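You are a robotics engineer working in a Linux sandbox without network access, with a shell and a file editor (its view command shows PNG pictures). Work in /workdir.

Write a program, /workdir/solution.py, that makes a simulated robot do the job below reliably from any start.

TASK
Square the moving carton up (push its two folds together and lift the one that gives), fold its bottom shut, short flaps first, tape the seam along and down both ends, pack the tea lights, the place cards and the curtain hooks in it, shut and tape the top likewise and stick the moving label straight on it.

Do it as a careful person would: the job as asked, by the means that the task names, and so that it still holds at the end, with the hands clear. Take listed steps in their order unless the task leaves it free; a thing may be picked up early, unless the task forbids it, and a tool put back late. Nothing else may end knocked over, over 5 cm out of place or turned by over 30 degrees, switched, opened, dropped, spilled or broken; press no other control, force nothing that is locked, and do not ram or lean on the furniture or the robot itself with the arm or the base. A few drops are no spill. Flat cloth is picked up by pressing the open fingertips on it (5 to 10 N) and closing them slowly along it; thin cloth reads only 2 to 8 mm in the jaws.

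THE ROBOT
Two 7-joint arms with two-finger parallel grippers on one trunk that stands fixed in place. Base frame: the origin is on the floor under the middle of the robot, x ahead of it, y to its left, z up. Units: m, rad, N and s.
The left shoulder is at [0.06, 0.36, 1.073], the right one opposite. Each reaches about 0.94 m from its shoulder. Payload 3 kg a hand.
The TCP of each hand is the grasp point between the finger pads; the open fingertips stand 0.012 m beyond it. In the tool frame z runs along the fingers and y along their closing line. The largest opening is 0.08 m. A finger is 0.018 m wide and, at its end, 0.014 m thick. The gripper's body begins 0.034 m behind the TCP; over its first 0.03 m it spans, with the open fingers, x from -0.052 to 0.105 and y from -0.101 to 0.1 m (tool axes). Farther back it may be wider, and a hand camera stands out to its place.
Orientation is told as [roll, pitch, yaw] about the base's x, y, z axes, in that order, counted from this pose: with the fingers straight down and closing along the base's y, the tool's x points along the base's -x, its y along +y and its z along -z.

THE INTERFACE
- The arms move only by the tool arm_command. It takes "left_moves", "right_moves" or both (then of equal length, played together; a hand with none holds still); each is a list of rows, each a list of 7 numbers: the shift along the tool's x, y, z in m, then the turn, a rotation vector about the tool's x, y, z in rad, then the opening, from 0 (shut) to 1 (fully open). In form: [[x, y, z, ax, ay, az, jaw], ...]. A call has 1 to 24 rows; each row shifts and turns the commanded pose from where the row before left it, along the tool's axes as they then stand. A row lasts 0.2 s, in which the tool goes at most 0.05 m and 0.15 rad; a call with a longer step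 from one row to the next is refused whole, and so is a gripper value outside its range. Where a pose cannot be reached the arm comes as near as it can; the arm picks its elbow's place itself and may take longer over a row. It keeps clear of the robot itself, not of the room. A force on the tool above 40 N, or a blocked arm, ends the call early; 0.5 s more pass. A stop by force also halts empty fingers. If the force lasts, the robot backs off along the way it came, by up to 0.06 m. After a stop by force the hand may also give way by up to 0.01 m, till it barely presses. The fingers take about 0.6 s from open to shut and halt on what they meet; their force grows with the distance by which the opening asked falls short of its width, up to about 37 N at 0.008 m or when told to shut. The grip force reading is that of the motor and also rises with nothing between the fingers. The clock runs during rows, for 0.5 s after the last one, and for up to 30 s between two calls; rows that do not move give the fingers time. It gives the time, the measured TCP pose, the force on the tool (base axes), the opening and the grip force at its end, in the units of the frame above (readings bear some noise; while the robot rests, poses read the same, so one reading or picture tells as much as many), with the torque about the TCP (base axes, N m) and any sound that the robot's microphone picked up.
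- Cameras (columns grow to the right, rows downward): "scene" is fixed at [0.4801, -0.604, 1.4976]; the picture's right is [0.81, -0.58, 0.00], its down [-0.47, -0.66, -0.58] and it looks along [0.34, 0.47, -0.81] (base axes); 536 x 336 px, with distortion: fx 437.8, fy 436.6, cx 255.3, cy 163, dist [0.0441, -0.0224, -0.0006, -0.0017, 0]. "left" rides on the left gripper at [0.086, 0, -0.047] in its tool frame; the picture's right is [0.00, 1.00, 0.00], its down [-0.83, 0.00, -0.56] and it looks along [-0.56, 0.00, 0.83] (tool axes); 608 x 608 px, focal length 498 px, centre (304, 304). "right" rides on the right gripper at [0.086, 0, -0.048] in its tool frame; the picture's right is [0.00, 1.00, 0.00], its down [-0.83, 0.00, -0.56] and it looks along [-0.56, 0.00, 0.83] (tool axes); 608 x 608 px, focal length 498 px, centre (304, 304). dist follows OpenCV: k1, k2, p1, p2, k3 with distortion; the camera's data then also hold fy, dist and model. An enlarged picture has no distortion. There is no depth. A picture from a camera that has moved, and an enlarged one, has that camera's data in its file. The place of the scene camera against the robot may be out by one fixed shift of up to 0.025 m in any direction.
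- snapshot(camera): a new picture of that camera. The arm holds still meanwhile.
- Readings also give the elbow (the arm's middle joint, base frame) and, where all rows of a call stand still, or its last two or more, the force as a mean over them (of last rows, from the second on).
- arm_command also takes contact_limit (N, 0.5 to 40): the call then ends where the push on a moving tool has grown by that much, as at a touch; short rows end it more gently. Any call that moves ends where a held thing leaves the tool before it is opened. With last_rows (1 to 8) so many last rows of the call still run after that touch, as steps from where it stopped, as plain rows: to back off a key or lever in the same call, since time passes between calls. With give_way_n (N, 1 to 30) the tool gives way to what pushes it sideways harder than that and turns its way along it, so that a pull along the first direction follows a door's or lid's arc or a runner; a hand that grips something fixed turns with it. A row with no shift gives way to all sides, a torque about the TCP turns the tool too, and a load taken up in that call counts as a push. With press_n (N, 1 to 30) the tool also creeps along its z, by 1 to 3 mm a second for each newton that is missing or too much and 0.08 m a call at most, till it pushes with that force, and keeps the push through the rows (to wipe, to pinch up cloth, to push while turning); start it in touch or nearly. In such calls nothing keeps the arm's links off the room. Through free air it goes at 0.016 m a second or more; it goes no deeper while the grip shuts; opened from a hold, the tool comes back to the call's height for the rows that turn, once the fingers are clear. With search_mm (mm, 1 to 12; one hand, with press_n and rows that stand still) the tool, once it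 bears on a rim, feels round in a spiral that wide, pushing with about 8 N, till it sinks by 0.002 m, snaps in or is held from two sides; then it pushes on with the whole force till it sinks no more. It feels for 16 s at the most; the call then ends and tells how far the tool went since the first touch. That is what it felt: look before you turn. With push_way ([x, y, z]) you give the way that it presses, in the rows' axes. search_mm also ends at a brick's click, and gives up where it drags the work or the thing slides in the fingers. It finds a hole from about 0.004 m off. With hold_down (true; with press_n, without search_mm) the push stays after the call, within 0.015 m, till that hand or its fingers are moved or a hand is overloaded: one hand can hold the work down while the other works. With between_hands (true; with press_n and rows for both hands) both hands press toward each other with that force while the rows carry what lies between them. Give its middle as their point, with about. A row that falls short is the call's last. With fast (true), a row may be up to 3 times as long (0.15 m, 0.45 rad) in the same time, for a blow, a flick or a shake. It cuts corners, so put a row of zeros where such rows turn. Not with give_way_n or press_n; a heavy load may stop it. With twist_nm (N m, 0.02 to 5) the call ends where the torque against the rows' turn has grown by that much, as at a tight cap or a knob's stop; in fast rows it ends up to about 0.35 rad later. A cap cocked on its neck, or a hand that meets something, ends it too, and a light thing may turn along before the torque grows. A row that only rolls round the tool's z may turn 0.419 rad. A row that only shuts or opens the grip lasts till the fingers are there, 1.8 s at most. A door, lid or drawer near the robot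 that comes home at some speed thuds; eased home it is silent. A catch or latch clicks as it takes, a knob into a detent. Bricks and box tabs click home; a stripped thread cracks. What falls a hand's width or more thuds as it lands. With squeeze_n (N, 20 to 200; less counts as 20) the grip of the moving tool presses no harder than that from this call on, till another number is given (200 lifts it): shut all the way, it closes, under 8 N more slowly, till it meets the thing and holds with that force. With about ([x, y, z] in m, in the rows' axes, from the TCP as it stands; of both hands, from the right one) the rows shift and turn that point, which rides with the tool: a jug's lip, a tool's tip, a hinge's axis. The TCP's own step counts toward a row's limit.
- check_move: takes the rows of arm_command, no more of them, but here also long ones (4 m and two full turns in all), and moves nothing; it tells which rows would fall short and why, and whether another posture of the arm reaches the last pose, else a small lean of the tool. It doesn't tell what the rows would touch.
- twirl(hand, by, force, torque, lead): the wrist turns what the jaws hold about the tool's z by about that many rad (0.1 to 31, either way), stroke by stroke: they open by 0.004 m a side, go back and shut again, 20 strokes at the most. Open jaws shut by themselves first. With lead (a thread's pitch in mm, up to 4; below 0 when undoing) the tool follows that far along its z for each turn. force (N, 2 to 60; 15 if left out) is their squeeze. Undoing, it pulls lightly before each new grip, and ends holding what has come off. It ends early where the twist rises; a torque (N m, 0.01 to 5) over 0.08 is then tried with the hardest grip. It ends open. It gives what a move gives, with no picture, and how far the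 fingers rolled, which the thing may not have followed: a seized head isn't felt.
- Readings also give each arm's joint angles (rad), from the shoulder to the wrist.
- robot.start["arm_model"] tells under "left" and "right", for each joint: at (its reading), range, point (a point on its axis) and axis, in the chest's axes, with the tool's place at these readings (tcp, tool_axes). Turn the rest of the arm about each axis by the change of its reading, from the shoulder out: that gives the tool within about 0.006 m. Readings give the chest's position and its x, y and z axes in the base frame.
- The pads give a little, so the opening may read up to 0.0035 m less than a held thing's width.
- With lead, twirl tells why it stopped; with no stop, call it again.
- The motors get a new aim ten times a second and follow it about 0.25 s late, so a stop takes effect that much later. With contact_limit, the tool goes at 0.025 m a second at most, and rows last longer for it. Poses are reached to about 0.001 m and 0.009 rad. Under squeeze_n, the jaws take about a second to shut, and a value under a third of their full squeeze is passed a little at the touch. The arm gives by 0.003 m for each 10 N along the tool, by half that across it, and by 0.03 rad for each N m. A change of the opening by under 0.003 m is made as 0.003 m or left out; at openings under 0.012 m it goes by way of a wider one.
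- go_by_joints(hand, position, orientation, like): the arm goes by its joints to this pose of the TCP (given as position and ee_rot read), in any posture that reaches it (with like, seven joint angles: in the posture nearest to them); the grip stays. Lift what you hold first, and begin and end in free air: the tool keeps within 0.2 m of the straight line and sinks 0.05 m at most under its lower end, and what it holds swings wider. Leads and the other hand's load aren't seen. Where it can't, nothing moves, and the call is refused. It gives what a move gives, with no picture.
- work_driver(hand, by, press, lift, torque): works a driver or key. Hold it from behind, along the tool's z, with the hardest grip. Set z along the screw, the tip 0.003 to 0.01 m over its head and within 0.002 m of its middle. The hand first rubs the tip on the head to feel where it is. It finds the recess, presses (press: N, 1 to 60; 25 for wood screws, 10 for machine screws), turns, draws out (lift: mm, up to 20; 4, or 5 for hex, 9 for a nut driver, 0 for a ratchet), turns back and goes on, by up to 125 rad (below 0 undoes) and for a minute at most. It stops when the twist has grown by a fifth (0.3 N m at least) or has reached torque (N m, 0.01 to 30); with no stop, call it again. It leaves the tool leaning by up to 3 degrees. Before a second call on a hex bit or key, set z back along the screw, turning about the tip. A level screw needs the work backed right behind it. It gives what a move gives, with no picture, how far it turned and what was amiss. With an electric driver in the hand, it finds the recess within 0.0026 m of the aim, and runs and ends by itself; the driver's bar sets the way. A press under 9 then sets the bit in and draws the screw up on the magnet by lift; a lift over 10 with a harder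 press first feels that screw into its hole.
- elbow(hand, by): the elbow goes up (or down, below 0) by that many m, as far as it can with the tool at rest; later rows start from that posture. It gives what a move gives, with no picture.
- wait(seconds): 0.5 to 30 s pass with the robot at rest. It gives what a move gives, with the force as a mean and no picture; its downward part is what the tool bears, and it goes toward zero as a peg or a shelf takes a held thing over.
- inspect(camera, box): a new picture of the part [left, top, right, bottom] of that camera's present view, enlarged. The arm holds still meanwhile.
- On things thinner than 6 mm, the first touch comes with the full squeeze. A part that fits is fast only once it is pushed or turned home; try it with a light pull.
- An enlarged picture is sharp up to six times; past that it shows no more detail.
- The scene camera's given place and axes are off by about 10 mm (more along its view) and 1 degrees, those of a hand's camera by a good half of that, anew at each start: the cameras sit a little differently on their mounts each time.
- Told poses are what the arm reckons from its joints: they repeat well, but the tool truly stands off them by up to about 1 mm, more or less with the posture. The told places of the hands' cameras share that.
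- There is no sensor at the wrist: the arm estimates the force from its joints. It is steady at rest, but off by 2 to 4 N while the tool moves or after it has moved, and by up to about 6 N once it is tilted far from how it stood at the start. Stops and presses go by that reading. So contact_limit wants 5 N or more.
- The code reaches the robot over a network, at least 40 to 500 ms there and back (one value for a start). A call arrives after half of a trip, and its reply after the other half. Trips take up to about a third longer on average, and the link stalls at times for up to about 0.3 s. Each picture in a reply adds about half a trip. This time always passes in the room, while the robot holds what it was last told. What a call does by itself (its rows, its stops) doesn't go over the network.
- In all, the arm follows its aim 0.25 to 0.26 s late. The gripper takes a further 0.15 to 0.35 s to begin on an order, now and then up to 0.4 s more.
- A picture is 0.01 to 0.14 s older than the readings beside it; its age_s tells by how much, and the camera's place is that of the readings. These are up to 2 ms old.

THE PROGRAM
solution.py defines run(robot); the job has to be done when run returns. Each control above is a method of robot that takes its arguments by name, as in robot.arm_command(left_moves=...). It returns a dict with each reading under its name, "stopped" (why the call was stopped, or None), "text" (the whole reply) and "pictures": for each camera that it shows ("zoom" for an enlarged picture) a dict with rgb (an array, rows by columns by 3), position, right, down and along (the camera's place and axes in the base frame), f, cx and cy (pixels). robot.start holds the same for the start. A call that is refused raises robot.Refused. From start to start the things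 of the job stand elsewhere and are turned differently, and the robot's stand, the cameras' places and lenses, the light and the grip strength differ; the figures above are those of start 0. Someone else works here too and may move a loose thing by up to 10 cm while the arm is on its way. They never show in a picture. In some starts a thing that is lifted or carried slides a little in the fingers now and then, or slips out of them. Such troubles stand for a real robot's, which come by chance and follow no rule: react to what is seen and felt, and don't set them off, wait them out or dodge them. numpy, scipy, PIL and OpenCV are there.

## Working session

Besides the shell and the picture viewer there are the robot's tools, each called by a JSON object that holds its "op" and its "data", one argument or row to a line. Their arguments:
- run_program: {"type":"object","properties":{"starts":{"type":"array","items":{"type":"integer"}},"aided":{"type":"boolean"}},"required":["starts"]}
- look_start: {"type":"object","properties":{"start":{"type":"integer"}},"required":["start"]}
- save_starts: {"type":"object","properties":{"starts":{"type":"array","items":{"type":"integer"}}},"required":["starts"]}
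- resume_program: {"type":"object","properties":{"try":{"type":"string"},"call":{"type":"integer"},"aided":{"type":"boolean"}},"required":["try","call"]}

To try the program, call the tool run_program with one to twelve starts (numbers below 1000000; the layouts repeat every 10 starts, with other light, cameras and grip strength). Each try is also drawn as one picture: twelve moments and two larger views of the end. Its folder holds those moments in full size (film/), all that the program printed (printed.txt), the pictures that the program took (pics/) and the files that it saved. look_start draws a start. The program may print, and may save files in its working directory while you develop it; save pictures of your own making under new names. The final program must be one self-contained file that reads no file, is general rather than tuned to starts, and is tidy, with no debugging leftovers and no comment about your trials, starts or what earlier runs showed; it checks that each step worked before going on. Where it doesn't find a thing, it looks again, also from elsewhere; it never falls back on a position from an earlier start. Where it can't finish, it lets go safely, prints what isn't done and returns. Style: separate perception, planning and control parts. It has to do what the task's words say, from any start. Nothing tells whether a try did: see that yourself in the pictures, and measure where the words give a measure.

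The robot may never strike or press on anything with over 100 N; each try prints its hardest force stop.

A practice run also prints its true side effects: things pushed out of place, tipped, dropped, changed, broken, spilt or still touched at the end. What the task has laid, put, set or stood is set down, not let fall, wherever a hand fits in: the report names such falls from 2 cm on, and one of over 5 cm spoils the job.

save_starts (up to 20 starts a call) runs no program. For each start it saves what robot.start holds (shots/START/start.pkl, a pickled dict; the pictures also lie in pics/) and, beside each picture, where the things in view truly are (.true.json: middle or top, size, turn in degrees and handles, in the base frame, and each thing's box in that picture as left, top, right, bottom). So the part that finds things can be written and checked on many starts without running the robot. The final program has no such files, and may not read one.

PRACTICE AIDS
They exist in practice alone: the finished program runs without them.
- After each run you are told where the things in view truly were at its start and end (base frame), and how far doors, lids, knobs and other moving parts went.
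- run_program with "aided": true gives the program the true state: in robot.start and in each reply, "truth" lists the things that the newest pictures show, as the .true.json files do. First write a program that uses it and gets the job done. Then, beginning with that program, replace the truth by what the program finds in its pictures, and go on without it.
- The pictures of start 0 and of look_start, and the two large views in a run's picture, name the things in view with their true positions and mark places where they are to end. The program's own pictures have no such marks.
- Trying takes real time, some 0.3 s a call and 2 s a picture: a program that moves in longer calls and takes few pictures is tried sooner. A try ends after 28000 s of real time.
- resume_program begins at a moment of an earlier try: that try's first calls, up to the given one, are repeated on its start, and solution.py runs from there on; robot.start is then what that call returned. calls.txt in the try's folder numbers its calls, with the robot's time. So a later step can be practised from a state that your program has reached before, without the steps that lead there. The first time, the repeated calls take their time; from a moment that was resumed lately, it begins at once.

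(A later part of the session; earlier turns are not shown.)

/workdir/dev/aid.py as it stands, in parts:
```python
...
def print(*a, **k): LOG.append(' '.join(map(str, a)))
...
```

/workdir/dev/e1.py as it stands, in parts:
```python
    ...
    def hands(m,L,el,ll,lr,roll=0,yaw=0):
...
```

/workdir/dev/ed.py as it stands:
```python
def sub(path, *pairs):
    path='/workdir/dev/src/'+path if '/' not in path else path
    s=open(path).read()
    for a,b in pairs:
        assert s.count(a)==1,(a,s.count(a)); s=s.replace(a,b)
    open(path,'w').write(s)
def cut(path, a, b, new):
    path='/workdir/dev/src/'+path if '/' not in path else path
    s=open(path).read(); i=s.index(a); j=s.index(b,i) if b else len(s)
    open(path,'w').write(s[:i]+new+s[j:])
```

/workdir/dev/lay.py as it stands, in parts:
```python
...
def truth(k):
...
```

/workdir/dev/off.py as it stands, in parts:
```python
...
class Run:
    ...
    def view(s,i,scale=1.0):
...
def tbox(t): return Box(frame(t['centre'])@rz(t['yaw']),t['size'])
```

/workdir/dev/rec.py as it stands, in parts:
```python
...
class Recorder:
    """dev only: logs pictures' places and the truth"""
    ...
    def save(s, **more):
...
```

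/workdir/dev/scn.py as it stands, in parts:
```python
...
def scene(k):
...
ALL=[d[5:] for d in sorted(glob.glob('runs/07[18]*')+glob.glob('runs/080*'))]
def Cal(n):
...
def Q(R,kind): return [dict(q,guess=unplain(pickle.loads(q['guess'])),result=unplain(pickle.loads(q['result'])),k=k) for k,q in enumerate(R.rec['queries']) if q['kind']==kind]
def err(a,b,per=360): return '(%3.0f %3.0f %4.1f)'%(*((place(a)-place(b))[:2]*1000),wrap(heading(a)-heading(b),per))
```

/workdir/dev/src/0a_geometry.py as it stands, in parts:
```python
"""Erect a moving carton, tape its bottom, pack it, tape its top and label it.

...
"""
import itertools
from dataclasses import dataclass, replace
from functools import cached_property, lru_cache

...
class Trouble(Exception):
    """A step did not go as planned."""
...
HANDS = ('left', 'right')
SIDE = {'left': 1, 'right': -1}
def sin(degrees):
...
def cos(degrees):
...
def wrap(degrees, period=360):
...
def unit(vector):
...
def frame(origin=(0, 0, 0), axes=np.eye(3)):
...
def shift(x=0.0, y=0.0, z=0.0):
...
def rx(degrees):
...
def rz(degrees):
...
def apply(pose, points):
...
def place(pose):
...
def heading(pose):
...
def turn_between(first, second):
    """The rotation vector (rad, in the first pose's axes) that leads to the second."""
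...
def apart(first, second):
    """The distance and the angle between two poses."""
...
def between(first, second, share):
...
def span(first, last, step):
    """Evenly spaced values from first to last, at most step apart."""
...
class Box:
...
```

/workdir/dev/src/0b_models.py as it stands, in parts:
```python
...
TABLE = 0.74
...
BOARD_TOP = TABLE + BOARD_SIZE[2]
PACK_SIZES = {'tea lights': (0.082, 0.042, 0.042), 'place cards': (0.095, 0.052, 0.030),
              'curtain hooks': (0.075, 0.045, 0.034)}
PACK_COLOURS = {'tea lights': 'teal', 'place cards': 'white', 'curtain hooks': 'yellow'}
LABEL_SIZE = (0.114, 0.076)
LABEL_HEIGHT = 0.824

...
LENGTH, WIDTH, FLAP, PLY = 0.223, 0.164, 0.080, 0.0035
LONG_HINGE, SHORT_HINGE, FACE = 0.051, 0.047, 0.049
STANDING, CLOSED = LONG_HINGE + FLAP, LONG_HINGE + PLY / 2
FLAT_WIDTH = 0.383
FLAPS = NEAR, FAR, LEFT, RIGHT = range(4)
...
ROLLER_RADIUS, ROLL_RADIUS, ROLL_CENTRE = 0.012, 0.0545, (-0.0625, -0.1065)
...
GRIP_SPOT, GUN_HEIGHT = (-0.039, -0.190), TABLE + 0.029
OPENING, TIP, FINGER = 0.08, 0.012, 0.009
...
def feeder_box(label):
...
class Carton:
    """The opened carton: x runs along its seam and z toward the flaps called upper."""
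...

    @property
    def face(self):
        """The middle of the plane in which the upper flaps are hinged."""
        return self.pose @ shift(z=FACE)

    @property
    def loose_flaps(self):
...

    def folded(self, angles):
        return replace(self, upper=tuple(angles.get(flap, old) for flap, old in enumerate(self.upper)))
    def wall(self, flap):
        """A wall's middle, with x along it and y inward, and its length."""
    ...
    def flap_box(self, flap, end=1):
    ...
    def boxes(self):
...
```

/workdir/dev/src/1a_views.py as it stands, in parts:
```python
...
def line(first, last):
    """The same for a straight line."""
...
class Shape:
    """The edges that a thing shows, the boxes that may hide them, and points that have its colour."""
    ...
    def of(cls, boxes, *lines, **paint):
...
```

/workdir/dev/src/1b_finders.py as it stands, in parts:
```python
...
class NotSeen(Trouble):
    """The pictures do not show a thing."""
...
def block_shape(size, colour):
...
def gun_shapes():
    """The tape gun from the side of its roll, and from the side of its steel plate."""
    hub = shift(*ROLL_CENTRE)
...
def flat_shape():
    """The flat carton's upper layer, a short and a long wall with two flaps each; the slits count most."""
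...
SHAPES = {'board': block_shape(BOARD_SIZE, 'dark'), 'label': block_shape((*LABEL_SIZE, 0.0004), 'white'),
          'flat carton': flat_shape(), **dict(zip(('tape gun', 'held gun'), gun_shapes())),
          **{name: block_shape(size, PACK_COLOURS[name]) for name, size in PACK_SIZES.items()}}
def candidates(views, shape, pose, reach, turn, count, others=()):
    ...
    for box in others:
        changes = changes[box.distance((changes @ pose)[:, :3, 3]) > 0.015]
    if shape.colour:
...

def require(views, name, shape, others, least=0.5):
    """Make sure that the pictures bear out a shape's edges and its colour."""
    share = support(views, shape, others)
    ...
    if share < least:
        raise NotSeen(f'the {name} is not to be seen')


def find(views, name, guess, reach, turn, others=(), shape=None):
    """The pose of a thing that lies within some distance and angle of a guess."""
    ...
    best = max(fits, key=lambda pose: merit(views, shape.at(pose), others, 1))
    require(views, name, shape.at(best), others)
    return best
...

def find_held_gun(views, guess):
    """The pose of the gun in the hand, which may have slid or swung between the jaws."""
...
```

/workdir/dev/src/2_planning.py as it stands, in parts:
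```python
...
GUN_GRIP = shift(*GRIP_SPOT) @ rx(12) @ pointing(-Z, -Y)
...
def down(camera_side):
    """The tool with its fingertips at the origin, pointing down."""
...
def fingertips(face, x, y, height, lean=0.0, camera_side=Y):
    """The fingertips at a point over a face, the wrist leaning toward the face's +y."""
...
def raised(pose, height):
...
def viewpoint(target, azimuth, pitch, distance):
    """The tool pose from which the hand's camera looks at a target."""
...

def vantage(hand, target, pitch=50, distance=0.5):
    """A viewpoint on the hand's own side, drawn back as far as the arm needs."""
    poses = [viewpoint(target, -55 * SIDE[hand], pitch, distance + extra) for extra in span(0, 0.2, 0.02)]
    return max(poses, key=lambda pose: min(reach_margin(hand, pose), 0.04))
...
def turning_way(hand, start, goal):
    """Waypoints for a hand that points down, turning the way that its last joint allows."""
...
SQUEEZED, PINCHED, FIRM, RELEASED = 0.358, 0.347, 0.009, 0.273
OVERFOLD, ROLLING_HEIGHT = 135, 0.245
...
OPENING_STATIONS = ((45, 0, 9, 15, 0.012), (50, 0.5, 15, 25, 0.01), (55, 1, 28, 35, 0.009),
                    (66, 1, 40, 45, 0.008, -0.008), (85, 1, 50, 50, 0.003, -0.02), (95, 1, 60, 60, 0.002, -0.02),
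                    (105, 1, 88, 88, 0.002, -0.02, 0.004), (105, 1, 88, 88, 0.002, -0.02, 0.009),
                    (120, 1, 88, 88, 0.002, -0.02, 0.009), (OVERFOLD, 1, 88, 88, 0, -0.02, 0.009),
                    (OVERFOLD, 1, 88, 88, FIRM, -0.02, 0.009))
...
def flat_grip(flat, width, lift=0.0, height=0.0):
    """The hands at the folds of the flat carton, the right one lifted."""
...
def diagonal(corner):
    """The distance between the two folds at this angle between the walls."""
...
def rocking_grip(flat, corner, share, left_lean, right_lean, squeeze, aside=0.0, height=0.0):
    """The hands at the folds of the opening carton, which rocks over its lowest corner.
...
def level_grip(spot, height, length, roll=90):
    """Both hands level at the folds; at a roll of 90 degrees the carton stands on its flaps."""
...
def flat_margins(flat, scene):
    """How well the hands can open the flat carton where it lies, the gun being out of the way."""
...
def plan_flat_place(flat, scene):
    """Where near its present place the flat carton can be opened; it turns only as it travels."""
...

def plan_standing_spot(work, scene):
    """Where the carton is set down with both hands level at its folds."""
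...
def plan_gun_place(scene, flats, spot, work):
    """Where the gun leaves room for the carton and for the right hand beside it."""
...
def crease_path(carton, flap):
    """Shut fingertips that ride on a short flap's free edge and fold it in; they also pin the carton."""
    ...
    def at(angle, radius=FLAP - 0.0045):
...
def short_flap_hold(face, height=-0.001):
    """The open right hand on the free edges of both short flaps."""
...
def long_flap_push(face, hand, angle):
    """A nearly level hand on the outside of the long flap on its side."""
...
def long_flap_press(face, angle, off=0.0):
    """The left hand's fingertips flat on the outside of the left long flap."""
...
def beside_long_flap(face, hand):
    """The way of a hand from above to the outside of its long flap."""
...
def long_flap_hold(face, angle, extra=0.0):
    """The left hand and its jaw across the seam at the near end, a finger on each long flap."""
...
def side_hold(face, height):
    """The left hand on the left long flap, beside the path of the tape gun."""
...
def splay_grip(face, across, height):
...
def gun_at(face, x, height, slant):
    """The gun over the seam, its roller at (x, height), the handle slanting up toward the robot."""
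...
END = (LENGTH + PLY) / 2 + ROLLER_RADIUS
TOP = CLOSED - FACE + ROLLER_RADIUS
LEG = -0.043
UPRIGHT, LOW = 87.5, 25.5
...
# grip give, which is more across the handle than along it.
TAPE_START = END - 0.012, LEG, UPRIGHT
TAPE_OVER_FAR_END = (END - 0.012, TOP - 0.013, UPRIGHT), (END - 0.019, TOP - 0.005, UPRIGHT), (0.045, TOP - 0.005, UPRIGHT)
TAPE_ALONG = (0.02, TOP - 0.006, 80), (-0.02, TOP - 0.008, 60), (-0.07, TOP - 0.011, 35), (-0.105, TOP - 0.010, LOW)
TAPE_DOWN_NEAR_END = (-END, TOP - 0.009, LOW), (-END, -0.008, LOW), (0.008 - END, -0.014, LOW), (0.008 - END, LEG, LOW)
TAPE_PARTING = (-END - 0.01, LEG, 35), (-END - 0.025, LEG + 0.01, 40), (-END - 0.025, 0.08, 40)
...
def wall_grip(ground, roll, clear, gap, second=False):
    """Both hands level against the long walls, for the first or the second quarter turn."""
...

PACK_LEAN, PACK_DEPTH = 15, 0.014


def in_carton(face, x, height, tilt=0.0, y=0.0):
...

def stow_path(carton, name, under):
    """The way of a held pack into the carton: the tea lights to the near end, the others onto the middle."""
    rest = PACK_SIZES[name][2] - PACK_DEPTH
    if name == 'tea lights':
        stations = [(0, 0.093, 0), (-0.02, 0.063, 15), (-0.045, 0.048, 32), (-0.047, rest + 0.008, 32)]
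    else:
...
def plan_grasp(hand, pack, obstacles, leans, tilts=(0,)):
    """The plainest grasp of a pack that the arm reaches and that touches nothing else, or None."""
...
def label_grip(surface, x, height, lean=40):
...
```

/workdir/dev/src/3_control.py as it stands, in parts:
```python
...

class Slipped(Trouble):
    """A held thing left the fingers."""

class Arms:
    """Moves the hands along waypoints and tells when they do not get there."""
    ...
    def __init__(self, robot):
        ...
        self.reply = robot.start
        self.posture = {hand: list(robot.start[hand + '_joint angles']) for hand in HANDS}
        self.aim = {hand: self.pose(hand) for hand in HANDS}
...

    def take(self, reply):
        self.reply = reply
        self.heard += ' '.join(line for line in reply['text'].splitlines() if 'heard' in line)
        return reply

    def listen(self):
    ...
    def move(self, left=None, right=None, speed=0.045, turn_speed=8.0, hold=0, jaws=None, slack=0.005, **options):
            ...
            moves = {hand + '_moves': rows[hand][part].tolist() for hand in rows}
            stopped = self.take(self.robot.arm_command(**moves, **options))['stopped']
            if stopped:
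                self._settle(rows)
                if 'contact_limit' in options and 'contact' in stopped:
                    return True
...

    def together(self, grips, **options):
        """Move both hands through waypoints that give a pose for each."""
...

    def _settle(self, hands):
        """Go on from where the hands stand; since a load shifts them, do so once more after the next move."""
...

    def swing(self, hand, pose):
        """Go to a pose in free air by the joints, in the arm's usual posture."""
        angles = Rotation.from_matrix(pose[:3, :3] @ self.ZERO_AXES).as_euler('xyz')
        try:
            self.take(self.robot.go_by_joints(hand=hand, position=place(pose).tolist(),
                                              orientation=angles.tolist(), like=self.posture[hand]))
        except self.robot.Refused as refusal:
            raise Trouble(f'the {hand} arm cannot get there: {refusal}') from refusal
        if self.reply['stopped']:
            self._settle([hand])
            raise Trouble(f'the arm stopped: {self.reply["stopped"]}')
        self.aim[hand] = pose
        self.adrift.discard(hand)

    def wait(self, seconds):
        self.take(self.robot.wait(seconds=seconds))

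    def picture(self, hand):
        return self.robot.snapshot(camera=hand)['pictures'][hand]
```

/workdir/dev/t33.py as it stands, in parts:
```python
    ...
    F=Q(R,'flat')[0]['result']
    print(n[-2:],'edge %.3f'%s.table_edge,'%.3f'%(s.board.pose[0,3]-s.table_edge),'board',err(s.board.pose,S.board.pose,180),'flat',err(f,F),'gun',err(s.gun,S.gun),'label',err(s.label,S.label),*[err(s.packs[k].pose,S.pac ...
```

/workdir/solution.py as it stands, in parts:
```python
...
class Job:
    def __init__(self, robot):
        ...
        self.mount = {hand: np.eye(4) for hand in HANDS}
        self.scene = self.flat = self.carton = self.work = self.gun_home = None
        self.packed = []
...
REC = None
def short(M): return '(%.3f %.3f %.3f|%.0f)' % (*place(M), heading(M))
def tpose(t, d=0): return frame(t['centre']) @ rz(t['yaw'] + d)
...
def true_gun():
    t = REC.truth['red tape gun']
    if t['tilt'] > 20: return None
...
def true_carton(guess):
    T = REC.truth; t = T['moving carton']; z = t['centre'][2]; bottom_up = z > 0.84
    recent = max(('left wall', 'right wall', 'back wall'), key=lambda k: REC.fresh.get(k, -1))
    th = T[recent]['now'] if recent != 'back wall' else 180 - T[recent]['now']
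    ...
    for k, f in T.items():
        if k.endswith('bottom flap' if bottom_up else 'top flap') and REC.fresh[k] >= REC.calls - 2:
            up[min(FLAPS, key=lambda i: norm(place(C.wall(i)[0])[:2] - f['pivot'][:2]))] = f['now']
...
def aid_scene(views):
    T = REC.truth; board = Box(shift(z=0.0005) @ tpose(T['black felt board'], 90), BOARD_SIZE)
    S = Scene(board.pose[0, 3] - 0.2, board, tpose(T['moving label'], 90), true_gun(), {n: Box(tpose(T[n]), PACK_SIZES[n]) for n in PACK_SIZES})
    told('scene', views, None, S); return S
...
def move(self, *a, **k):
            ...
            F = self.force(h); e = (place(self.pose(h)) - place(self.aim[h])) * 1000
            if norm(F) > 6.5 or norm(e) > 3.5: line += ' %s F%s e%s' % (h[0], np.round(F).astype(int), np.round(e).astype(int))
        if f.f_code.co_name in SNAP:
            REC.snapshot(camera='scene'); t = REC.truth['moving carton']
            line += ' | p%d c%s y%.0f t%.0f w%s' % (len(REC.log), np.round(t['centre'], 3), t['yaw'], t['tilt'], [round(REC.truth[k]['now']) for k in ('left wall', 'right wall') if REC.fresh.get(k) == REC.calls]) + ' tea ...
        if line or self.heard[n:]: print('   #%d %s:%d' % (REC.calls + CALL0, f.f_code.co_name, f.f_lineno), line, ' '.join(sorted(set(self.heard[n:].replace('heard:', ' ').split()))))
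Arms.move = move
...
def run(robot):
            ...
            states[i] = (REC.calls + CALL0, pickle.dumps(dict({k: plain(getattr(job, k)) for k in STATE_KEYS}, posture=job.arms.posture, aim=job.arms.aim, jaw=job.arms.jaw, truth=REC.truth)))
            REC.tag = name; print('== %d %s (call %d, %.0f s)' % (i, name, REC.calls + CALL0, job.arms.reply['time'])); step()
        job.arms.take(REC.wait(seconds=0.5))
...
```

View /workdir/v/a.png

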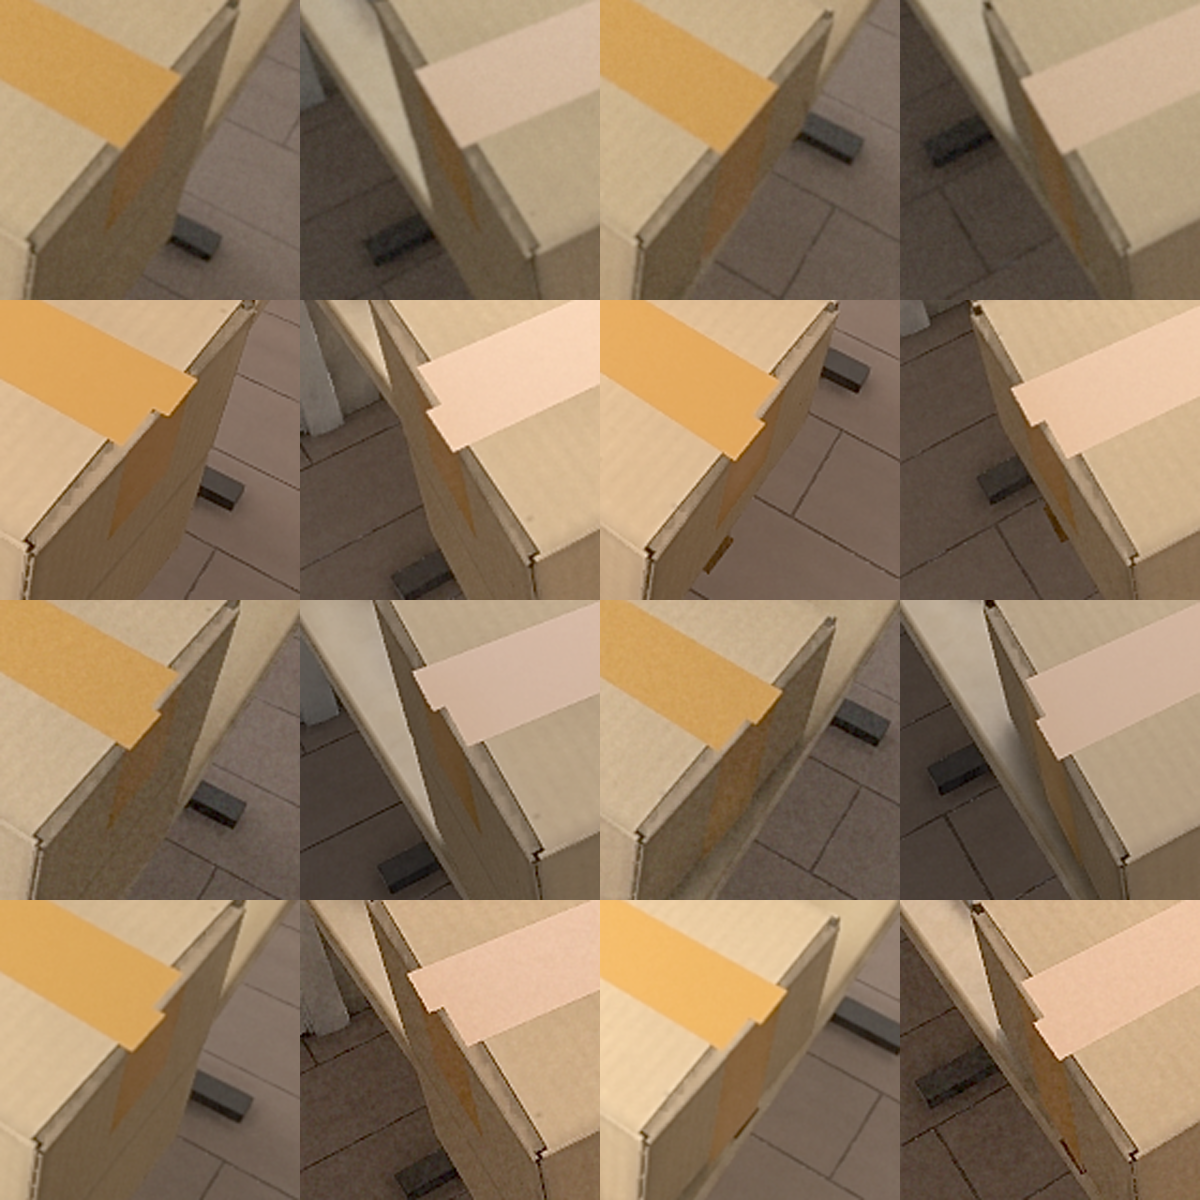

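```bash
cd /workdir; export OMP_NUM_THREADS=1 OPENBLAS_NUM_THREADS=1; cat > /tmp/e.py <<'E'
exec(open('dev/ed.py').read())
sub('1b_finders.py',('[:, :3, 3]) > 0.015]','[:, :3, 3]) > 0.01]'),
("""'flat carton': flat_shape(), **""","""'flat carton': flat_shape(), 'tape': Shape.of([], *(line((-0.1, y, 0), (0.1, y, 0)) for y in (-0.024, 0.024))),
          **"""))
E
python3 /tmp/e.py; cat > dev/t37.py <<'E'
exec(open('dev/t31.py').read())
for n in ALL[int(sys.argv[1])::2]:
    R=Cal(n); qs=Q(R,'carton'); k=0; out=[]
    for a,b in zip(qs,qs[1:]+[None]):
        tag=R.log[a['views'][0]]['tag']; C=a['result']
        if len(a['views'])<2: continue
        if tag.startswith('tape') or (tag.startswith('fold') and b is not None and R.log[b['views'][0]]['tag']!=tag):
            V=[R.view(i) for i in a['views']]; top=C.face@shift(z=CLOSED-FACE)
            T=find(V,'tape',top,0.012,2); out.append('%s %4.1f %.2f'%(tag[:4],apply(inv(top),place(T))[1]*1000,LAST[0]))
        if tag.startswith('pack'):
            V=[R.view(i) for i in a['views']]; name=list(PACK_SIZES)[k]; k+=1
            z=-SHORT_HINGE+PLY/2+PACK_SIZES[name][2]/2+(0.03 if k==3 else 0)
            g=C.pose@shift(-0.06 if k==1 else 0,0,z)@rz(90); t=time.time()
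            P=find(V,name,g,0.04,20,C.boxes()); tt=V[0].truth.get(name) or V[1].truth.get(name)
            out.append('| %s %s %s %.2f %.2f'%(name[:3],np.round(place(inv(C.pose)@tbox(tt).pose)*1000).astype(int) if tt else '',err(P,tbox(tt).pose,180) if tt else '',*LAST))
    if out: print(n[-2:],*out)
E
(python3 dev/t37.py 0 > /tmp/o0 2>&1 &  python3 dev/t37.py 1 > /tmp/o1 2>&1; wait); cat /tmp/o0 /tmp/o1 | sort
```

```text
32 fold  7.9 0.24 tape -0.8 0.50 | tea [-68  -3 -24] (  1   0  0.1) 0.76 0.92
33 fold  3.1 0.24 tape  2.6 0.23
37 fold  7.8 0.25 tape -0.7 0.76
38 fold -1.8 0.22 tape  1.0 0.77 | tea [-65  -5 -25] ( -0   0 -0.1) 0.78 1.00 | pla [  4   8 -33] ( -2  -1 -0.8) 0.71 1.00 | cur [ 1 -2 -1] (  0   1 -0.1) 0.74 1.00 fold  9.3 0.29 tape  0.2 0.74
40 fold  5.3 0.23
41 fold -2.4 0.26 tape -1.1 0.75 | tea [-67  -3 -25] (  0  -3  1.2) 0.73 0.92 | pla [-35 253 -29] (-12 -277 20.4) 0.26 0.00
42 fold -1.2 0.27 tape  0.5 0.78 | tea [-67  -2 -25] ( -1  -1 -0.3) 0.74 1.00 | pla [  4   7 -33] ( -2  -2  0.8) 0.72 0.81 | cur [ 2 -2 -1] ( -1  -0  0.3) 0.71 1.00 fold -7.0 0.35 tape  0.3 0.76
43 fold -5.8 0.21 tape -0.6 0.77 | tea [-67  -6 -25] (  0  -0 -0.3) 0.76 1.00 | pla [  3   9 -34] ( -2  -3  0.4) 0.76 1.00 | cur [ 3 -2 -2] ( -2  -2 -0.3) 0.70 1.00
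45 fold  4.3 0.23 tape  0.6 0.70 | tea [-68  -3 -25] ( -1   2  0.2) 0.62 0.92 | pla [  4  -4 -34] ( -2   6 -0.4) 0.73 0.88 | cur [ 3 -4 -2] ( -1   3  0.3) 0.65 0.88
47 fold -4.6 0.22 tape -0.0 0.76 | tea [-66  -4 -25] ( -0  -1  0.1) 0.70 1.00 | pla [  2   8 -34] ( -2  -3 -0.1) 0.72 0.88 | cur [ 2 -3 -2] ( -1   2  0.2) 0.73 1.00 fold  8.4 0.25 tape  0.1 0.74
48 fold  5.0 0.23 tape  0.7 0.77 | tea [-66  -2 -25] ( -0  -0 -0.5) 0.76 1.00 | pla [  5   8 -34] ( -2  -2 -0.2) 0.77 0.19 | cur [ 3 -2 -2] ( -2   0 -0.3) 0.73 0.94
49 fold -2.6 0.27 tape -0.3 0.78 | tea [-65  -4 -25] ( -0  -1  0.2) 0.80 1.00 | pla [  3   8 -34] ( -2  -3 -0.3) 0.75 0.81 | cur [ 3 -2 -2] ( -1   0  0.1) 0.78 0.94 fold  6.9 0.38 tape -0.3 0.76
50 fold -2.0 0.24 tape  1.3 0.74 | tea [-64  -4 -25] (  0   1 -0.1) 0.76 1.00 | pla [  3   6 -34] ( -1  -1 -0.5) 0.71 0.75 | cur [ 3 -4 -2] ( -0   2 -1.2) 0.68 1.00 fold 10.0 0.32 tape  1.1 0.71
51 fold  6.3 0.23 tape -0.4 0.78 | tea [-66  -3 -25] (  1  -0  0.6) 0.79 0.92 | pla [  2   8 -34] ( -1  -2  0.1) 0.76 0.44 | cur [ 2 -2 -2] ( -1   0 -0.1) 0.73 0.88
53 fold -2.1 0.23 tape  0.6 0.78 | tea [-67  -5 -25] (  0   2 -0.8) 0.77 0.92 | pla [  3   8 -34] ( -1  -0  0.2) 0.77 0.81 | cur [ 2 -2 -2] ( -0   2  0.1) 0.74 0.94 fold -5.5 0.31 tape  0.9 0.76
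54 fold  5.5 0.22 tape  0.5 0.78 | tea [-67  -4 -25] ( -1  -0 -0.2) 0.78 1.00 | pla [  4   9 -34] ( -3  -3 -0.0) 0.77 0.50 | cur [ 3 -2 -2] ( -3   0 -0.1) 0.74 1.00 fold  9.5 0.31 tape -0.2 0.76
55 fold  9.1 0.22 tape  0.5 0.72 | tea [-66  -2 -25] (  1  -1  0.0) 0.74 0.85
56 fold  6.9 0.23
58 fold  5.5 0.23 tape  0.3 0.76 | tea [ 23 237 -23] (-114 -267 75.7) 0.41 0.00 | pla [  3   9 -33] ( -1  -1 -0.9) 0.79 0.44
```

```bash
cd /workdir; cat > /tmp/e.py <<'E'
exec(open('dev/ed.py').read())
sub('0a_geometry.py',('import itertools\n','import itertools\nfrom contextlib import suppress\n'),('cached_property, lru_cache','cached_property, lru_cache, partial'))
sub('0b_models.py',('''    def folded(self''','''    @property
    def top(self):
        """The middle of the outside of the shut upper flaps."""
        return self.pose @ shift(z=CLOSED)

    def folded(self'''))
sub('1b_finders.py',('''def find_held_gun(''','''def find_pack(views, name, scene, reach, turn):
    """A pack near where it was last seen."""
    pack = scene.packs[name]
    shape = block_shape(pack.size, PACK_COLOURS[name])
    return Box(find(views, name, pack.pose, reach, turn, [feeder_box(scene.label)], shape), pack.size)


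def find_stray_pack(views, name, scene, around):
    """A pack anywhere around a place, on the board or on the table, on its back or on its side."""
    length, width, height = PACK_SIZES[name]
    others, found = [feeder_box(scene.label)], []
    for size, level in itertools.product(((length, width, height), (length, height, width)), (BOARD_TOP, TABLE)):
        shape = block_shape(size, PACK_COLOURS[name])
        with suppress(NotSeen):
            pose = find(views, name, shift(*around[:2], level + size[2] / 2), 0.25, 90, others, shape)
            if (scene.board.distance([*pose[:2, 3], BOARD_TOP]) < 0.001) == (level == BOARD_TOP):
                found.append((support(views, shape.at(pose), others), Box(pose, size)))
    if not found:
        raise NotSeen(f'the {name} cannot be seen')
    return max(found, key=lambda entry: entry[0])[1]


def find_shaded_pack(views, name, guess, reach, turn, others=(), least=0.5):
    """A pack in the shade of the hand or of the carton, where its colour tells little."""
    return Box(find(views, name, guess.pose, reach, turn, others, block_shape(guess.size, None), least), guess.size)


def find_held_gun('''),
('others=(), shape=None):','others=(), shape=None, least=0.5):'),
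('    require(views, name, shape.at(best), others)','    require(views, name, shape.at(best), others, least)'),
('others, least=0.5):\n    """Make','others, least):\n    """Make'),
("f'the {name} is not to be seen'","f'the {name} cannot be seen'"))
sub('2_planning.py',
('''def vantage(hand, target, pitch=50, distance=0.5):''','''def vantage(hand, target, azimuth, pitch):'''),
('''viewpoint(target, -55 * SIDE[hand], pitch, distance + extra) for extra in span(0, 0.2, 0.02)]''','''viewpoint(target, -azimuth * SIDE[hand], pitch, distance) for distance in span(0.5, 0.7, 0.02)]'''),
('''def stow_path(carton, name, under):
    """The way of a held pack into the carton: the tea lights to the near end, the others onto the middle."""
    rest = PACK_SIZES[name][2] - PACK_DEPTH
    if name == 'tea lights':
''','''def stow_path(carton, size, under=None):
    """The way of a held pack into the carton: to the near end, or onto a pile of some height in the middle."""
    rest = size[2] - PACK_DEPTH
    if under is None:
'''))
cut('3_control.py','class Slipped','class Arms','')
sub('3_control.py',
('''    def take(self, reply):
        self.reply = reply
        self.heard += ' '.join(line for line in reply['text'].splitlines() if 'heard' in line)
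        return reply
''','''    def _order(self, control, **arguments):
        """Give the robot an order and tell why it was stopped, if it was."""
        try:
            self.reply = control(**arguments)
        except self.robot.Refused as refusal:
            raise Trouble(f'the robot refused: {refusal}') from refusal
        self.heard += ' '.join(line for line in self.reply['text'].splitlines() if 'heard' in line)
        return self.reply['stopped']
'''),
("stopped = self.take(self.robot.arm_command(**moves, **options))['stopped']","stopped = self._order(self.robot.arm_command, **moves, **options)"),
("'contact' in stopped","'as much as was asked' in stopped"),
('''    def _settle(self''','''    def lower(self, **goals):
        """Go the last bit toward a thing, where nothing should be in the way."""
        if self.move(**goals, speed=0.005, contact_limit=8):
            raise Trouble('something is in the way of the hand')

    def require_squeeze(self, least):
        """Make sure that the hands press on something between them."""
        across = unit(place(self.pose('left')) - place(self.pose('right')))
        if (self.force('left') - self.force('right')) @ across / 2 < least:
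            raise Trouble('the hands do not have the carton between them')

    def _settle(self'''))
cut('3_control.py','    def swing(','    def picture(','''    def swing(self, hand, pose):
        """Go to a pose in free air by the joints, in the arm's usual posture."""
        if np.allclose(pose, self.aim[hand]):
            return
        angles = Rotation.from_matrix(pose[:3, :3] @ self.ZERO_AXES).as_euler('xyz')
        stopped = self._order(self.robot.go_by_joints, hand=hand, position=place(pose).tolist(),
                              orientation=angles.tolist(), like=self.posture[hand])
        if stopped:
            self._settle([hand])
            raise Trouble(f'the arm stopped: {stopped}')
        self.aim[hand] = pose
        self.adrift.discard(hand)

    def wait(self, seconds):
        self._order(self.robot.wait, seconds=seconds)

''')
E
python3 /tmp/e.py
cat > dev/src/4_job.py <<'E'
# ---------------------------------------------------------------------------
# The job
# ---------------------------------------------------------------------------

# Viewpoints (target, azimuth, pitch, distance) that cover the table between them.
SURVEY = [{'left': ((0.76, 0.10, 0.76), 0, 58, 0.52), 'right': ((0.76, -0.42, 0.76), -35, 55, 0.48)},
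          {'left': ((0.76, 0.12, 0.76), 40, 55, 0.45), 'right': ((0.78, -0.34, 0.76), 0, 56, 0.55)},
          {'left': ((0.70, 0.13, 0.76), 0, 60, 0.29), 'right': ((0.80, -0.50, 0.76), 0, 60, 0.29)},
          {'left': ((0.74, 0.02, 0.76), -50, 70, 0.46), 'right': ((0.74, -0.25, 0.76), 50, 70, 0.48)},
          {'left': ((0.86, -0.05, 0.80), -20, 45, 0.52), 'right': ((0.86, -0.28, 0.80), 20, 45, 0.52)},
          {'left': ((0.78, -0.05, 0.76), -55, 44, 0.55), 'right': ((0.78, -0.25, 0.76), 55, 44, 0.55)}]
LOOKOUTS = (55, 47), (35, 55), (70, 55)  # azimuth and pitch
ASIDE = shift(0.45, 0.5, 1.15) @ down(-X)
SAFE_HEIGHT = TABLE + 0.32
SPLAYED = {LEFT: -28, RIGHT: -28}
SHUT = dict.fromkeys(FLAPS, 90)
SETTING_TIME = 20  # s: a fold that is held springs back less
ATTEMPTS = 4


def ensure(condition, complaint):
    if not condition:
        raise Trouble(complaint)


class Job:
    """The steps of the job. Each checks its outcome and can be begun again after a mishap."""

    def __init__(self, robot):
        self.arms = Arms(robot)
        self.mount = {hand: np.eye(4) for hand in HANDS}
        self.scene = self.flat = self.carton = None
        self.work = self.standing_spot = self.gun_home = self.gun_aside = None
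        self.gun_grip = GUN_GRIP
        self.taken = {}  # for each hand that holds a thing, the pose at which it can put it back
        self.packed = {}  # the packs in the carton and their sizes as they lie
        self.failures = 0

    def steps(self):
        def closing(side):
            return [(f'fold the far short {side} flap', partial(self.crease, FAR)),
                    (f'fold the near short {side} flap', partial(self.crease, NEAR)),
                    (f'catch the short {side} flaps under a long one', self.tuck_short_flaps),
                    (f'fold the long {side} flaps', self.fold_long_flaps),
                    (f'tape the {side}', self.tape)]

        return [('look round', self.survey),
                ('make room for the carton', self.make_room),
                ('square the carton up', self.square_up),
                ('bring the carton to the working place', partial(self.keep_at_work, 0.012)),
                *closing('bottom'),
                ('lay the tape gun aside', lambda: self.lay_gun(self.gun_aside)),
                ('turn the carton over', self.turn_over),
                ('spread the long flaps', self.splay),
                *((f'pack the {name}', partial(self.pack, name)) for name in PACK_SIZES),
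                *closing('top'),
                ('put the tape gun back', lambda: self.lay_gun(self.gun_home)),
                ('stick the label on', self.label)]

    def do(self):
        steps = self.steps()
        for index, (name, step) in enumerate(steps):
            if not self.persist(name, step):
                self.recover(keep_label=False)
                print('Not done:', '; '.join(name for name, _ in steps[index:]))
                return
        print('The carton is packed, taped and labelled.')

    def persist(self, name, step):
        """Do a step, going back to a safe start after each mishap; tell whether it worked."""
        self.failures = 0
        while self.failures < ATTEMPTS:
            try:
                if self.failures:
                    self.recover()
                    if self.carton:
                        self.see_carton()
                step()
                return True
            except Trouble as trouble:
                print(f'Could not {name}: {trouble}')
                self.failures += 1
        return False

    def recover(self, keep_label=True):
        """Bring both hands clear of everything and put back what they still hold."""
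        arms = self.arms
        for hand in HANDS:
            with suppress(Trouble):
                if hand not in self.taken:
                    arms.grip(hand, np.clip((arms.gap(hand) + 0.016) / OPENING, arms.jaw[hand], 1))
                    arms.move(**{hand: arms.aim[hand] @ shift(z=-0.025)}, speed=0.01, slack=0.05)
        for hand in HANDS:
            with suppress(Trouble):
                lift = max(SAFE_HEIGHT - arms.aim[hand][2, 3], 0)
                arms.move(**{hand: raised(arms.aim[hand], lift)}, speed=0.02, slack=0.05)
        for hand, pose in list(self.taken.items()):
            with suppress(Trouble):
                if arms.gap(hand) < LABEL_GAP:
                    del self.taken[hand]
                elif arms.gap(hand) > 0.005 or not keep_label:
                    self.set_down(hand, pose)

    # -- looking

    def look(self, *hands, scale=1.0):
        state = {hand: (self.arms.pose(hand), self.arms.gap(hand)) for hand in HANDS}
        return [View(self.arms.picture(hand), hand, state, self.mount[hand], scale) for hand in hands or HANDS]

    def seek(self, finder, target, hands=HANDS):
        """Look for a thing from one lookout after another, till the finder finds it."""
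        for lookout in LOOKOUTS:
            for hand in hands[::-1]:
                self.arms.swing(hand, vantage(hand, target, *lookout))
            try:
                return finder(self.look(*hands))
            except NotSeen:
                if lookout == LOOKOUTS[-1]:
                    raise

    def at_work(self, finder, hands=HANDS):
        return self.seek(finder, place(self.work) + 0.14 * Z, hands)

    def see_carton(self, flaps=None):
        """Find the carton again, some of its flaps being expected at new angles."""
        self.carton = self.at_work(partial(find_carton, guess=self.carton.folded(flaps or {})))
        return self.carton

    def glance(self, held_flaps):
        """Find the carton's place again with the left camera, while the right hand is at work."""
        found = self.at_work(partial(find_carton, guess=self.carton.folded(held_flaps)), ['left'])
        self.carton = replace(found, upper=self.carton.upper)

    def survey(self):
        views = []
        for spots in SURVEY:
            self.arms.together([{hand: viewpoint(target, azimuth - 5 * SIDE[hand] * self.failures, pitch, distance)
                                 for hand, (target, azimuth, pitch, distance) in spots.items()}], hold=1)
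            views += self.look()
        self.mount, self.scene, self.flat = find_all(views)
        self.work = plan_work_place(self.scene)
        self.standing_spot = plan_standing_spot(self.work, self.scene)

    # -- taking and setting down

    def take(self, hand, name, least, most):
        """Shut the fingers on a thing whose thickness lies between two bounds."""
        ensure(least <= self.arms.grip(hand, 0.0) <= most, f'the fingers missed the {name}')
        self.taken[hand] = self.arms.aim[hand]

    def let_go(self, hand, room=0.02):
        self.arms.grip(hand, min((self.arms.gap(hand) + room) / OPENING, 1))
        del self.taken[hand]

    def set_down(self, hand, pose):
        arms = self.arms
        above = raised(pose, np.clip(arms.aim[hand][2, 3] - pose[2, 3], 0.02, 0.26))
        way = turning_way(hand, arms.aim[hand], above) if arms.aim[hand][2, 2] < -0.7 else [above]
        arms.move(**{hand: [*way, raised(pose, 0.02)]}, speed=0.025, turn_speed=6)
        arms.move(**{hand: raised(pose, -0.002)}, speed=0.005, hold=1, contact_limit=10)
        self.let_go(hand)
        arms.move(**{hand: raised(pose, 0.2)}, slack=0.02)

    # -- squaring up

    def see_flat(self):
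        self.flat = self.seek(lambda views: find(views, 'flat carton', self.flat, 0.12, 20), place(self.flat))

    def drag_flat(self, goal):
        arms, press = self.arms, shift(z=0.014) @ down(-X)
        arms.move(right=[raised(self.flat @ press, 0.15), raised(self.flat @ press, 0.02)], jaws={'right': 1.0})
        arms.move(right=self.flat @ press, speed=0.005, hold=6, press_n=8)
        held = inv(self.flat) @ arms.aim['right']
        arms.move(right=goal @ held, speed=0.008, turn_speed=2.5, press_n=8)
        arms.move(right=raised(arms.aim['right'], 0.15))
        self.flat = goal

    def make_room(self):
        """Slide the gun aside and the flat carton to where both hands get at its folds."""
        self.see_flat()
        goal = plan_flat_place(self.flat, self.scene)
        self.gun_aside = plan_gun_place(self.scene, [self.flat, goal], self.standing_spot, self.work)
        if apart(self.gun_aside, self.scene.gun)[0] > 0.005:
            self.lay_gun(self.gun_aside, 0.004)
            self.see_flat()
        for _ in range(3):
            if min(flat_margins(self.flat, self.scene)) > -0.007:
                return
            self.drag_flat(goal)
            self.see_flat()
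        ensure(min(flat_margins(self.flat, self.scene)) > -0.012, 'the hands would not get at the folds')

    def pinch_flat(self):
        """Push the two folds together and lift the one that gives."""
        arms, flat, wide = self.arms, self.flat, FLAT_WIDTH + 0.011
        arms.together([flat_grip(flat, wide + 0.01, height=0.14), flat_grip(flat, wide, height=0.016)],
                      jaws={'left': 0.6, 'right': 0.0}, hold=3)
        arms.trim()
        ensure(apart(find(self.look(scale=0.5), 'flat carton', flat, 0.01, 3), flat)[0] < 0.008, 'it has been moved')
        arms.lower(**flat_grip(flat, wide))
        arms.together([flat_grip(flat, SQUEEZED)], speed=0.003)
        arms.require_squeeze(10)
        arms.together([flat_grip(flat, PINCHED, lift=0.03), flat_grip(flat, PINCHED, lift=0.085)], speed=0.003)

    def open_and_stand(self):
        """Open the pinched carton past square, lift it, roll it onto its flaps and set it down."""
        arms, flat, spot = self.arms, self.flat, self.standing_spot
        path = [rocking_grip(flat, *station) for station in OPENING_STATIONS]
        for part in (path[:5], path[5:8], path[8:]):
            arms.together(part, speed=0.008, turn_speed=3, hold=1)
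        arms.require_squeeze(5)
        firm = diagonal(OVERFOLD) - FIRM
        middle = flat @ shift(y=np.mean([apply(inv(flat), place(pose))[1] for pose in path[-1].values()]))
        arms.together([level_grip(middle, 0.2, firm, 0)], speed=0.008, turn_speed=3)
        arms.together([level_grip(spot, ROLLING_HEIGHT, firm, 0)], speed=0.015, turn_speed=4)
        arms.together([level_grip(spot, ROLLING_HEIGHT, firm, roll) for roll in span(10, 90, 10)], turn_speed=5)
        arms.together([level_grip(spot, STANDING + 0.003, firm)], speed=0.012, hold=2)
        self.carton = Carton(spot @ shift(z=STANDING) @ rz(51), corner=100)
        arms.together([level_grip(spot, STANDING + 0.001, RELEASED)], speed=0.008, hold=2)
        arms.together([level_grip(spot, STANDING + 0.06, RELEASED + 0.01),
                       level_grip(spot, STANDING + 0.2, RELEASED + 0.03, 60)], slack=0.05)

    def square_up(self):
        if self.carton is None:
            if self.failures:
                self.make_room()
            self.pinch_flat()
            self.open_and_stand()
        ensure(abs(self.see_carton().corner - 90) < 20, 'it does not stay square')

    def keep_at_work(self, slack):
        """If the carton stands off the working place, slide it there by its right flap."""
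        arms = self.arms
        goal = raised(self.work, self.carton.pose[2, 3] - TABLE)
        for slides_left in (3, 2, 1, 0):
            carton = self.carton
            distance, angle = apart(carton.pose, goal)
            if distance < slack and angle < 300 * slack:
                return
            ensure(slides_left, 'the carton does not stay at the working place')
            grip = carton.flap_box(RIGHT).pose @ shift(z=0.015) @ down(-X)
            arms.move(right=[grip @ shift(z=-0.09), grip], jaws={'right': 0.5})
            arms.grip('right', 0.0)
            held = inv(carton.pose) @ grip
            arms.move(right=[between(carton.pose, goal, share) @ held for share in span(0, 1, 0.15)],
                      speed=0.015, turn_speed=4.5, hold=2)
            self.carton = replace(carton, pose=goal)
            arms.grip('right', 0.5)
            arms.move(right=arms.aim['right'] @ shift(z=-0.1))
            self.see_carton()

    # -- flaps

    def crease(self, flap):
        approach, arc = crease_path(self.carton, flap)
        self.arms.move(right=approach, jaws={'right': 0.0})
        self.arms.move(right=arc, speed=0.008)
        self.arms.wait(SETTING_TIME)
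        self.arms.move(right=raised(arc[-1], 0.15), speed=0.025)
        ensure(self.see_carton({flap: 59}).upper[flap] > 45, 'it stands up again')

    def tuck_short_flaps(self):
        """Hold the short flaps down and catch them under the left long flap."""
        self.keep_at_work(0.025)
        arms, face = self.arms, self.carton.face
        arms.move(right=[short_flap_hold(face, 0.15), short_flap_hold(face, 0.06)], jaws={'right': 1.0})
        arms.move(right=short_flap_hold(face), speed=0.008, hold=2)
        self.glance({NEAR: 90, FAR: 90})
        face = self.carton.face
        approach = beside_long_flap(face, 'left')
        push = [long_flap_push(face, 'left', angle) for angle in span(self.carton.upper[LEFT] - 10, 75, 5)]
        arms.move(left=approach, jaws={'left': 0.0})
        arms.move(left=push, speed=0.008)
        arms.wait(SETTING_TIME)
        arms.move(left=[long_flap_push(face, 'left', angle) for angle in (45, 20)] + approach[::-1], speed=0.02)
        arms.move(right=[fingertips(face, 0, -0.015, 0.03, -27), fingertips(face, 0, -0.025, 0.15, -27)], speed=0.02)
        ensure(self.see_carton({NEAR: 86, FAR: 86, LEFT: 38}).upper[LEFT] > 25, 'the long flap stands up again')

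    def fold_long_flaps(self):
        """Press the left long flap flat, which holds the carton, and push the right one over."""
        if self.carton.upper[RIGHT] < 20:
            self.keep_at_work(0.02)
        arms, face, (left, right) = self.arms, self.carton.face, self.carton.upper[LEFT:]
        above = [raised(long_flap_press(face, left, 0.03), 0.08), long_flap_press(face, left, 0.015)]
        press = [long_flap_press(face, angle) for angle in span(left, 90, 5)]
        arms.move(left=above, jaws={'left': 0.6})
        arms.move(left=press + [long_flap_press(face, 90, -0.0025)], speed=0.006, hold=2)
        face = face @ shift(-0.02)
        approach = beside_long_flap(face, 'right')
        arms.move(right=approach, jaws={'right': 0.0})
        arms.move(right=[long_flap_push(face, 'right', angle) for angle in span(right - 10, 88, 5)], speed=0.008)
        arms.wait(SETTING_TIME)
        arms.move(right=[long_flap_push(face, 'right', angle) for angle in (60, 45, 25)] + approach[::-1], speed=0.02)
        arms.move(left=press[::-2] + above[::-1], speed=0.015)
        ensure(min(self.see_carton({LEFT: 50, RIGHT: 50}).upper[LEFT:]) > 40, 'they stand up again')

    # -- the tape gun

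    def see_gun(self):
        """Look at the gun from close by, after searching the table if it is not where it was."""
        def close_up():
            gun = self.scene.gun
            self.arms.swing('right', viewpoint(apply(gun, (-0.05, -0.13, 0)), heading(gun) + 90, 58, 0.36))
            return find(self.look('right'), 'tape gun', gun, 0.12, 30)

        self.arms.grip('right', 0.8)
        try:
            self.scene.gun = close_up()
        except NotSeen:
            hub = apply(self.scene.gun, (*ROLL_CENTRE, 0))
            self.scene.gun = self.seek(lambda views: find_stray_gun(views, hub), hub, ['right'])
            self.scene.gun = close_up()

    def take_gun(self):
        arms, grip = self.arms, self.scene.gun @ GUN_GRIP
        arms.move(right=[raised(grip, 0.15), raised(grip, 0.05)])
        arms.lower(right=grip)
        self.take('right', 'tape gun', 0.019, 0.025)
        self.gun_grip = GUN_GRIP
        if self.gun_home is None:
            self.gun_home = self.scene.gun
        arms.move(right=raised(grip, 0.02), speed=0.005)

    def lay_gun(self, goal, slack=0.02):
        """Lay the gun down at a place, from the hand or from where it lies."""
        def lies_within(limit):
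            self.see_gun()
            distance, angle = apart(self.scene.gun @ GUN_GRIP, goal @ GUN_GRIP)
            return distance < limit and angle < 10

        if 'right' not in self.taken:
            if lies_within(slack):
                return
            self.take_gun()
        self.scene.gun = goal
        self.set_down('right', goal @ self.gun_grip)
        ensure(lies_within(0.02), 'it does not lie in its place')

    def gun(self, *station):
        return gun_at(self.carton.face, *station) @ self.gun_grip

    def check_gun_grip(self):
        """Look from the left at how the gun sits in the right hand, and allow for a slide."""
        arms = self.arms
        arms.grip('left', 1.0)
        arms.swing('left', viewpoint(apply(self.carton.face, (0.08, 0, 0.11)), -42, 29, 0.42))
        expected = arms.pose('right') @ inv(GUN_GRIP)
        found = find_held_gun(self.look('left'), expected)
        distance, angle = apart(found, expected)
        if distance > 0.0035:
            self.gun_grip = inv(found) @ arms.pose('right')
            self.taken['right'] = self.scene.gun @ self.gun_grip
        ensure(apart(self.gun_grip, GUN_GRIP)[0] < 0.015 and angle < 12, 'the gun has slid too far in the fingers')

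    # -- taping

    def start_tape(self):
        """While the left hand holds the long flaps shut, roll the tape up the far end and onto the seam."""
        arms, face = self.arms, self.carton.face
        first = min(*self.carton.upper[LEFT:], 42)
        arms.move(left=[shift(y=0.08) @ long_flap_hold(face, first, 0.07)[0], long_flap_hold(face, first, 0.05),
                        long_flap_hold(face, first, 0.012)])
        arms.move(left=[long_flap_hold(face, angle) for angle in span(first, 90, 8)] + [long_flap_hold(face, 90, -0.008)],
                  speed=0.005, hold=2)
        arms.listen()
        for deeper in (0, 0.003, 0.006):
            arms.move(right=[self.gun(*station) for station in TAPE_APPROACH], speed=0.02)
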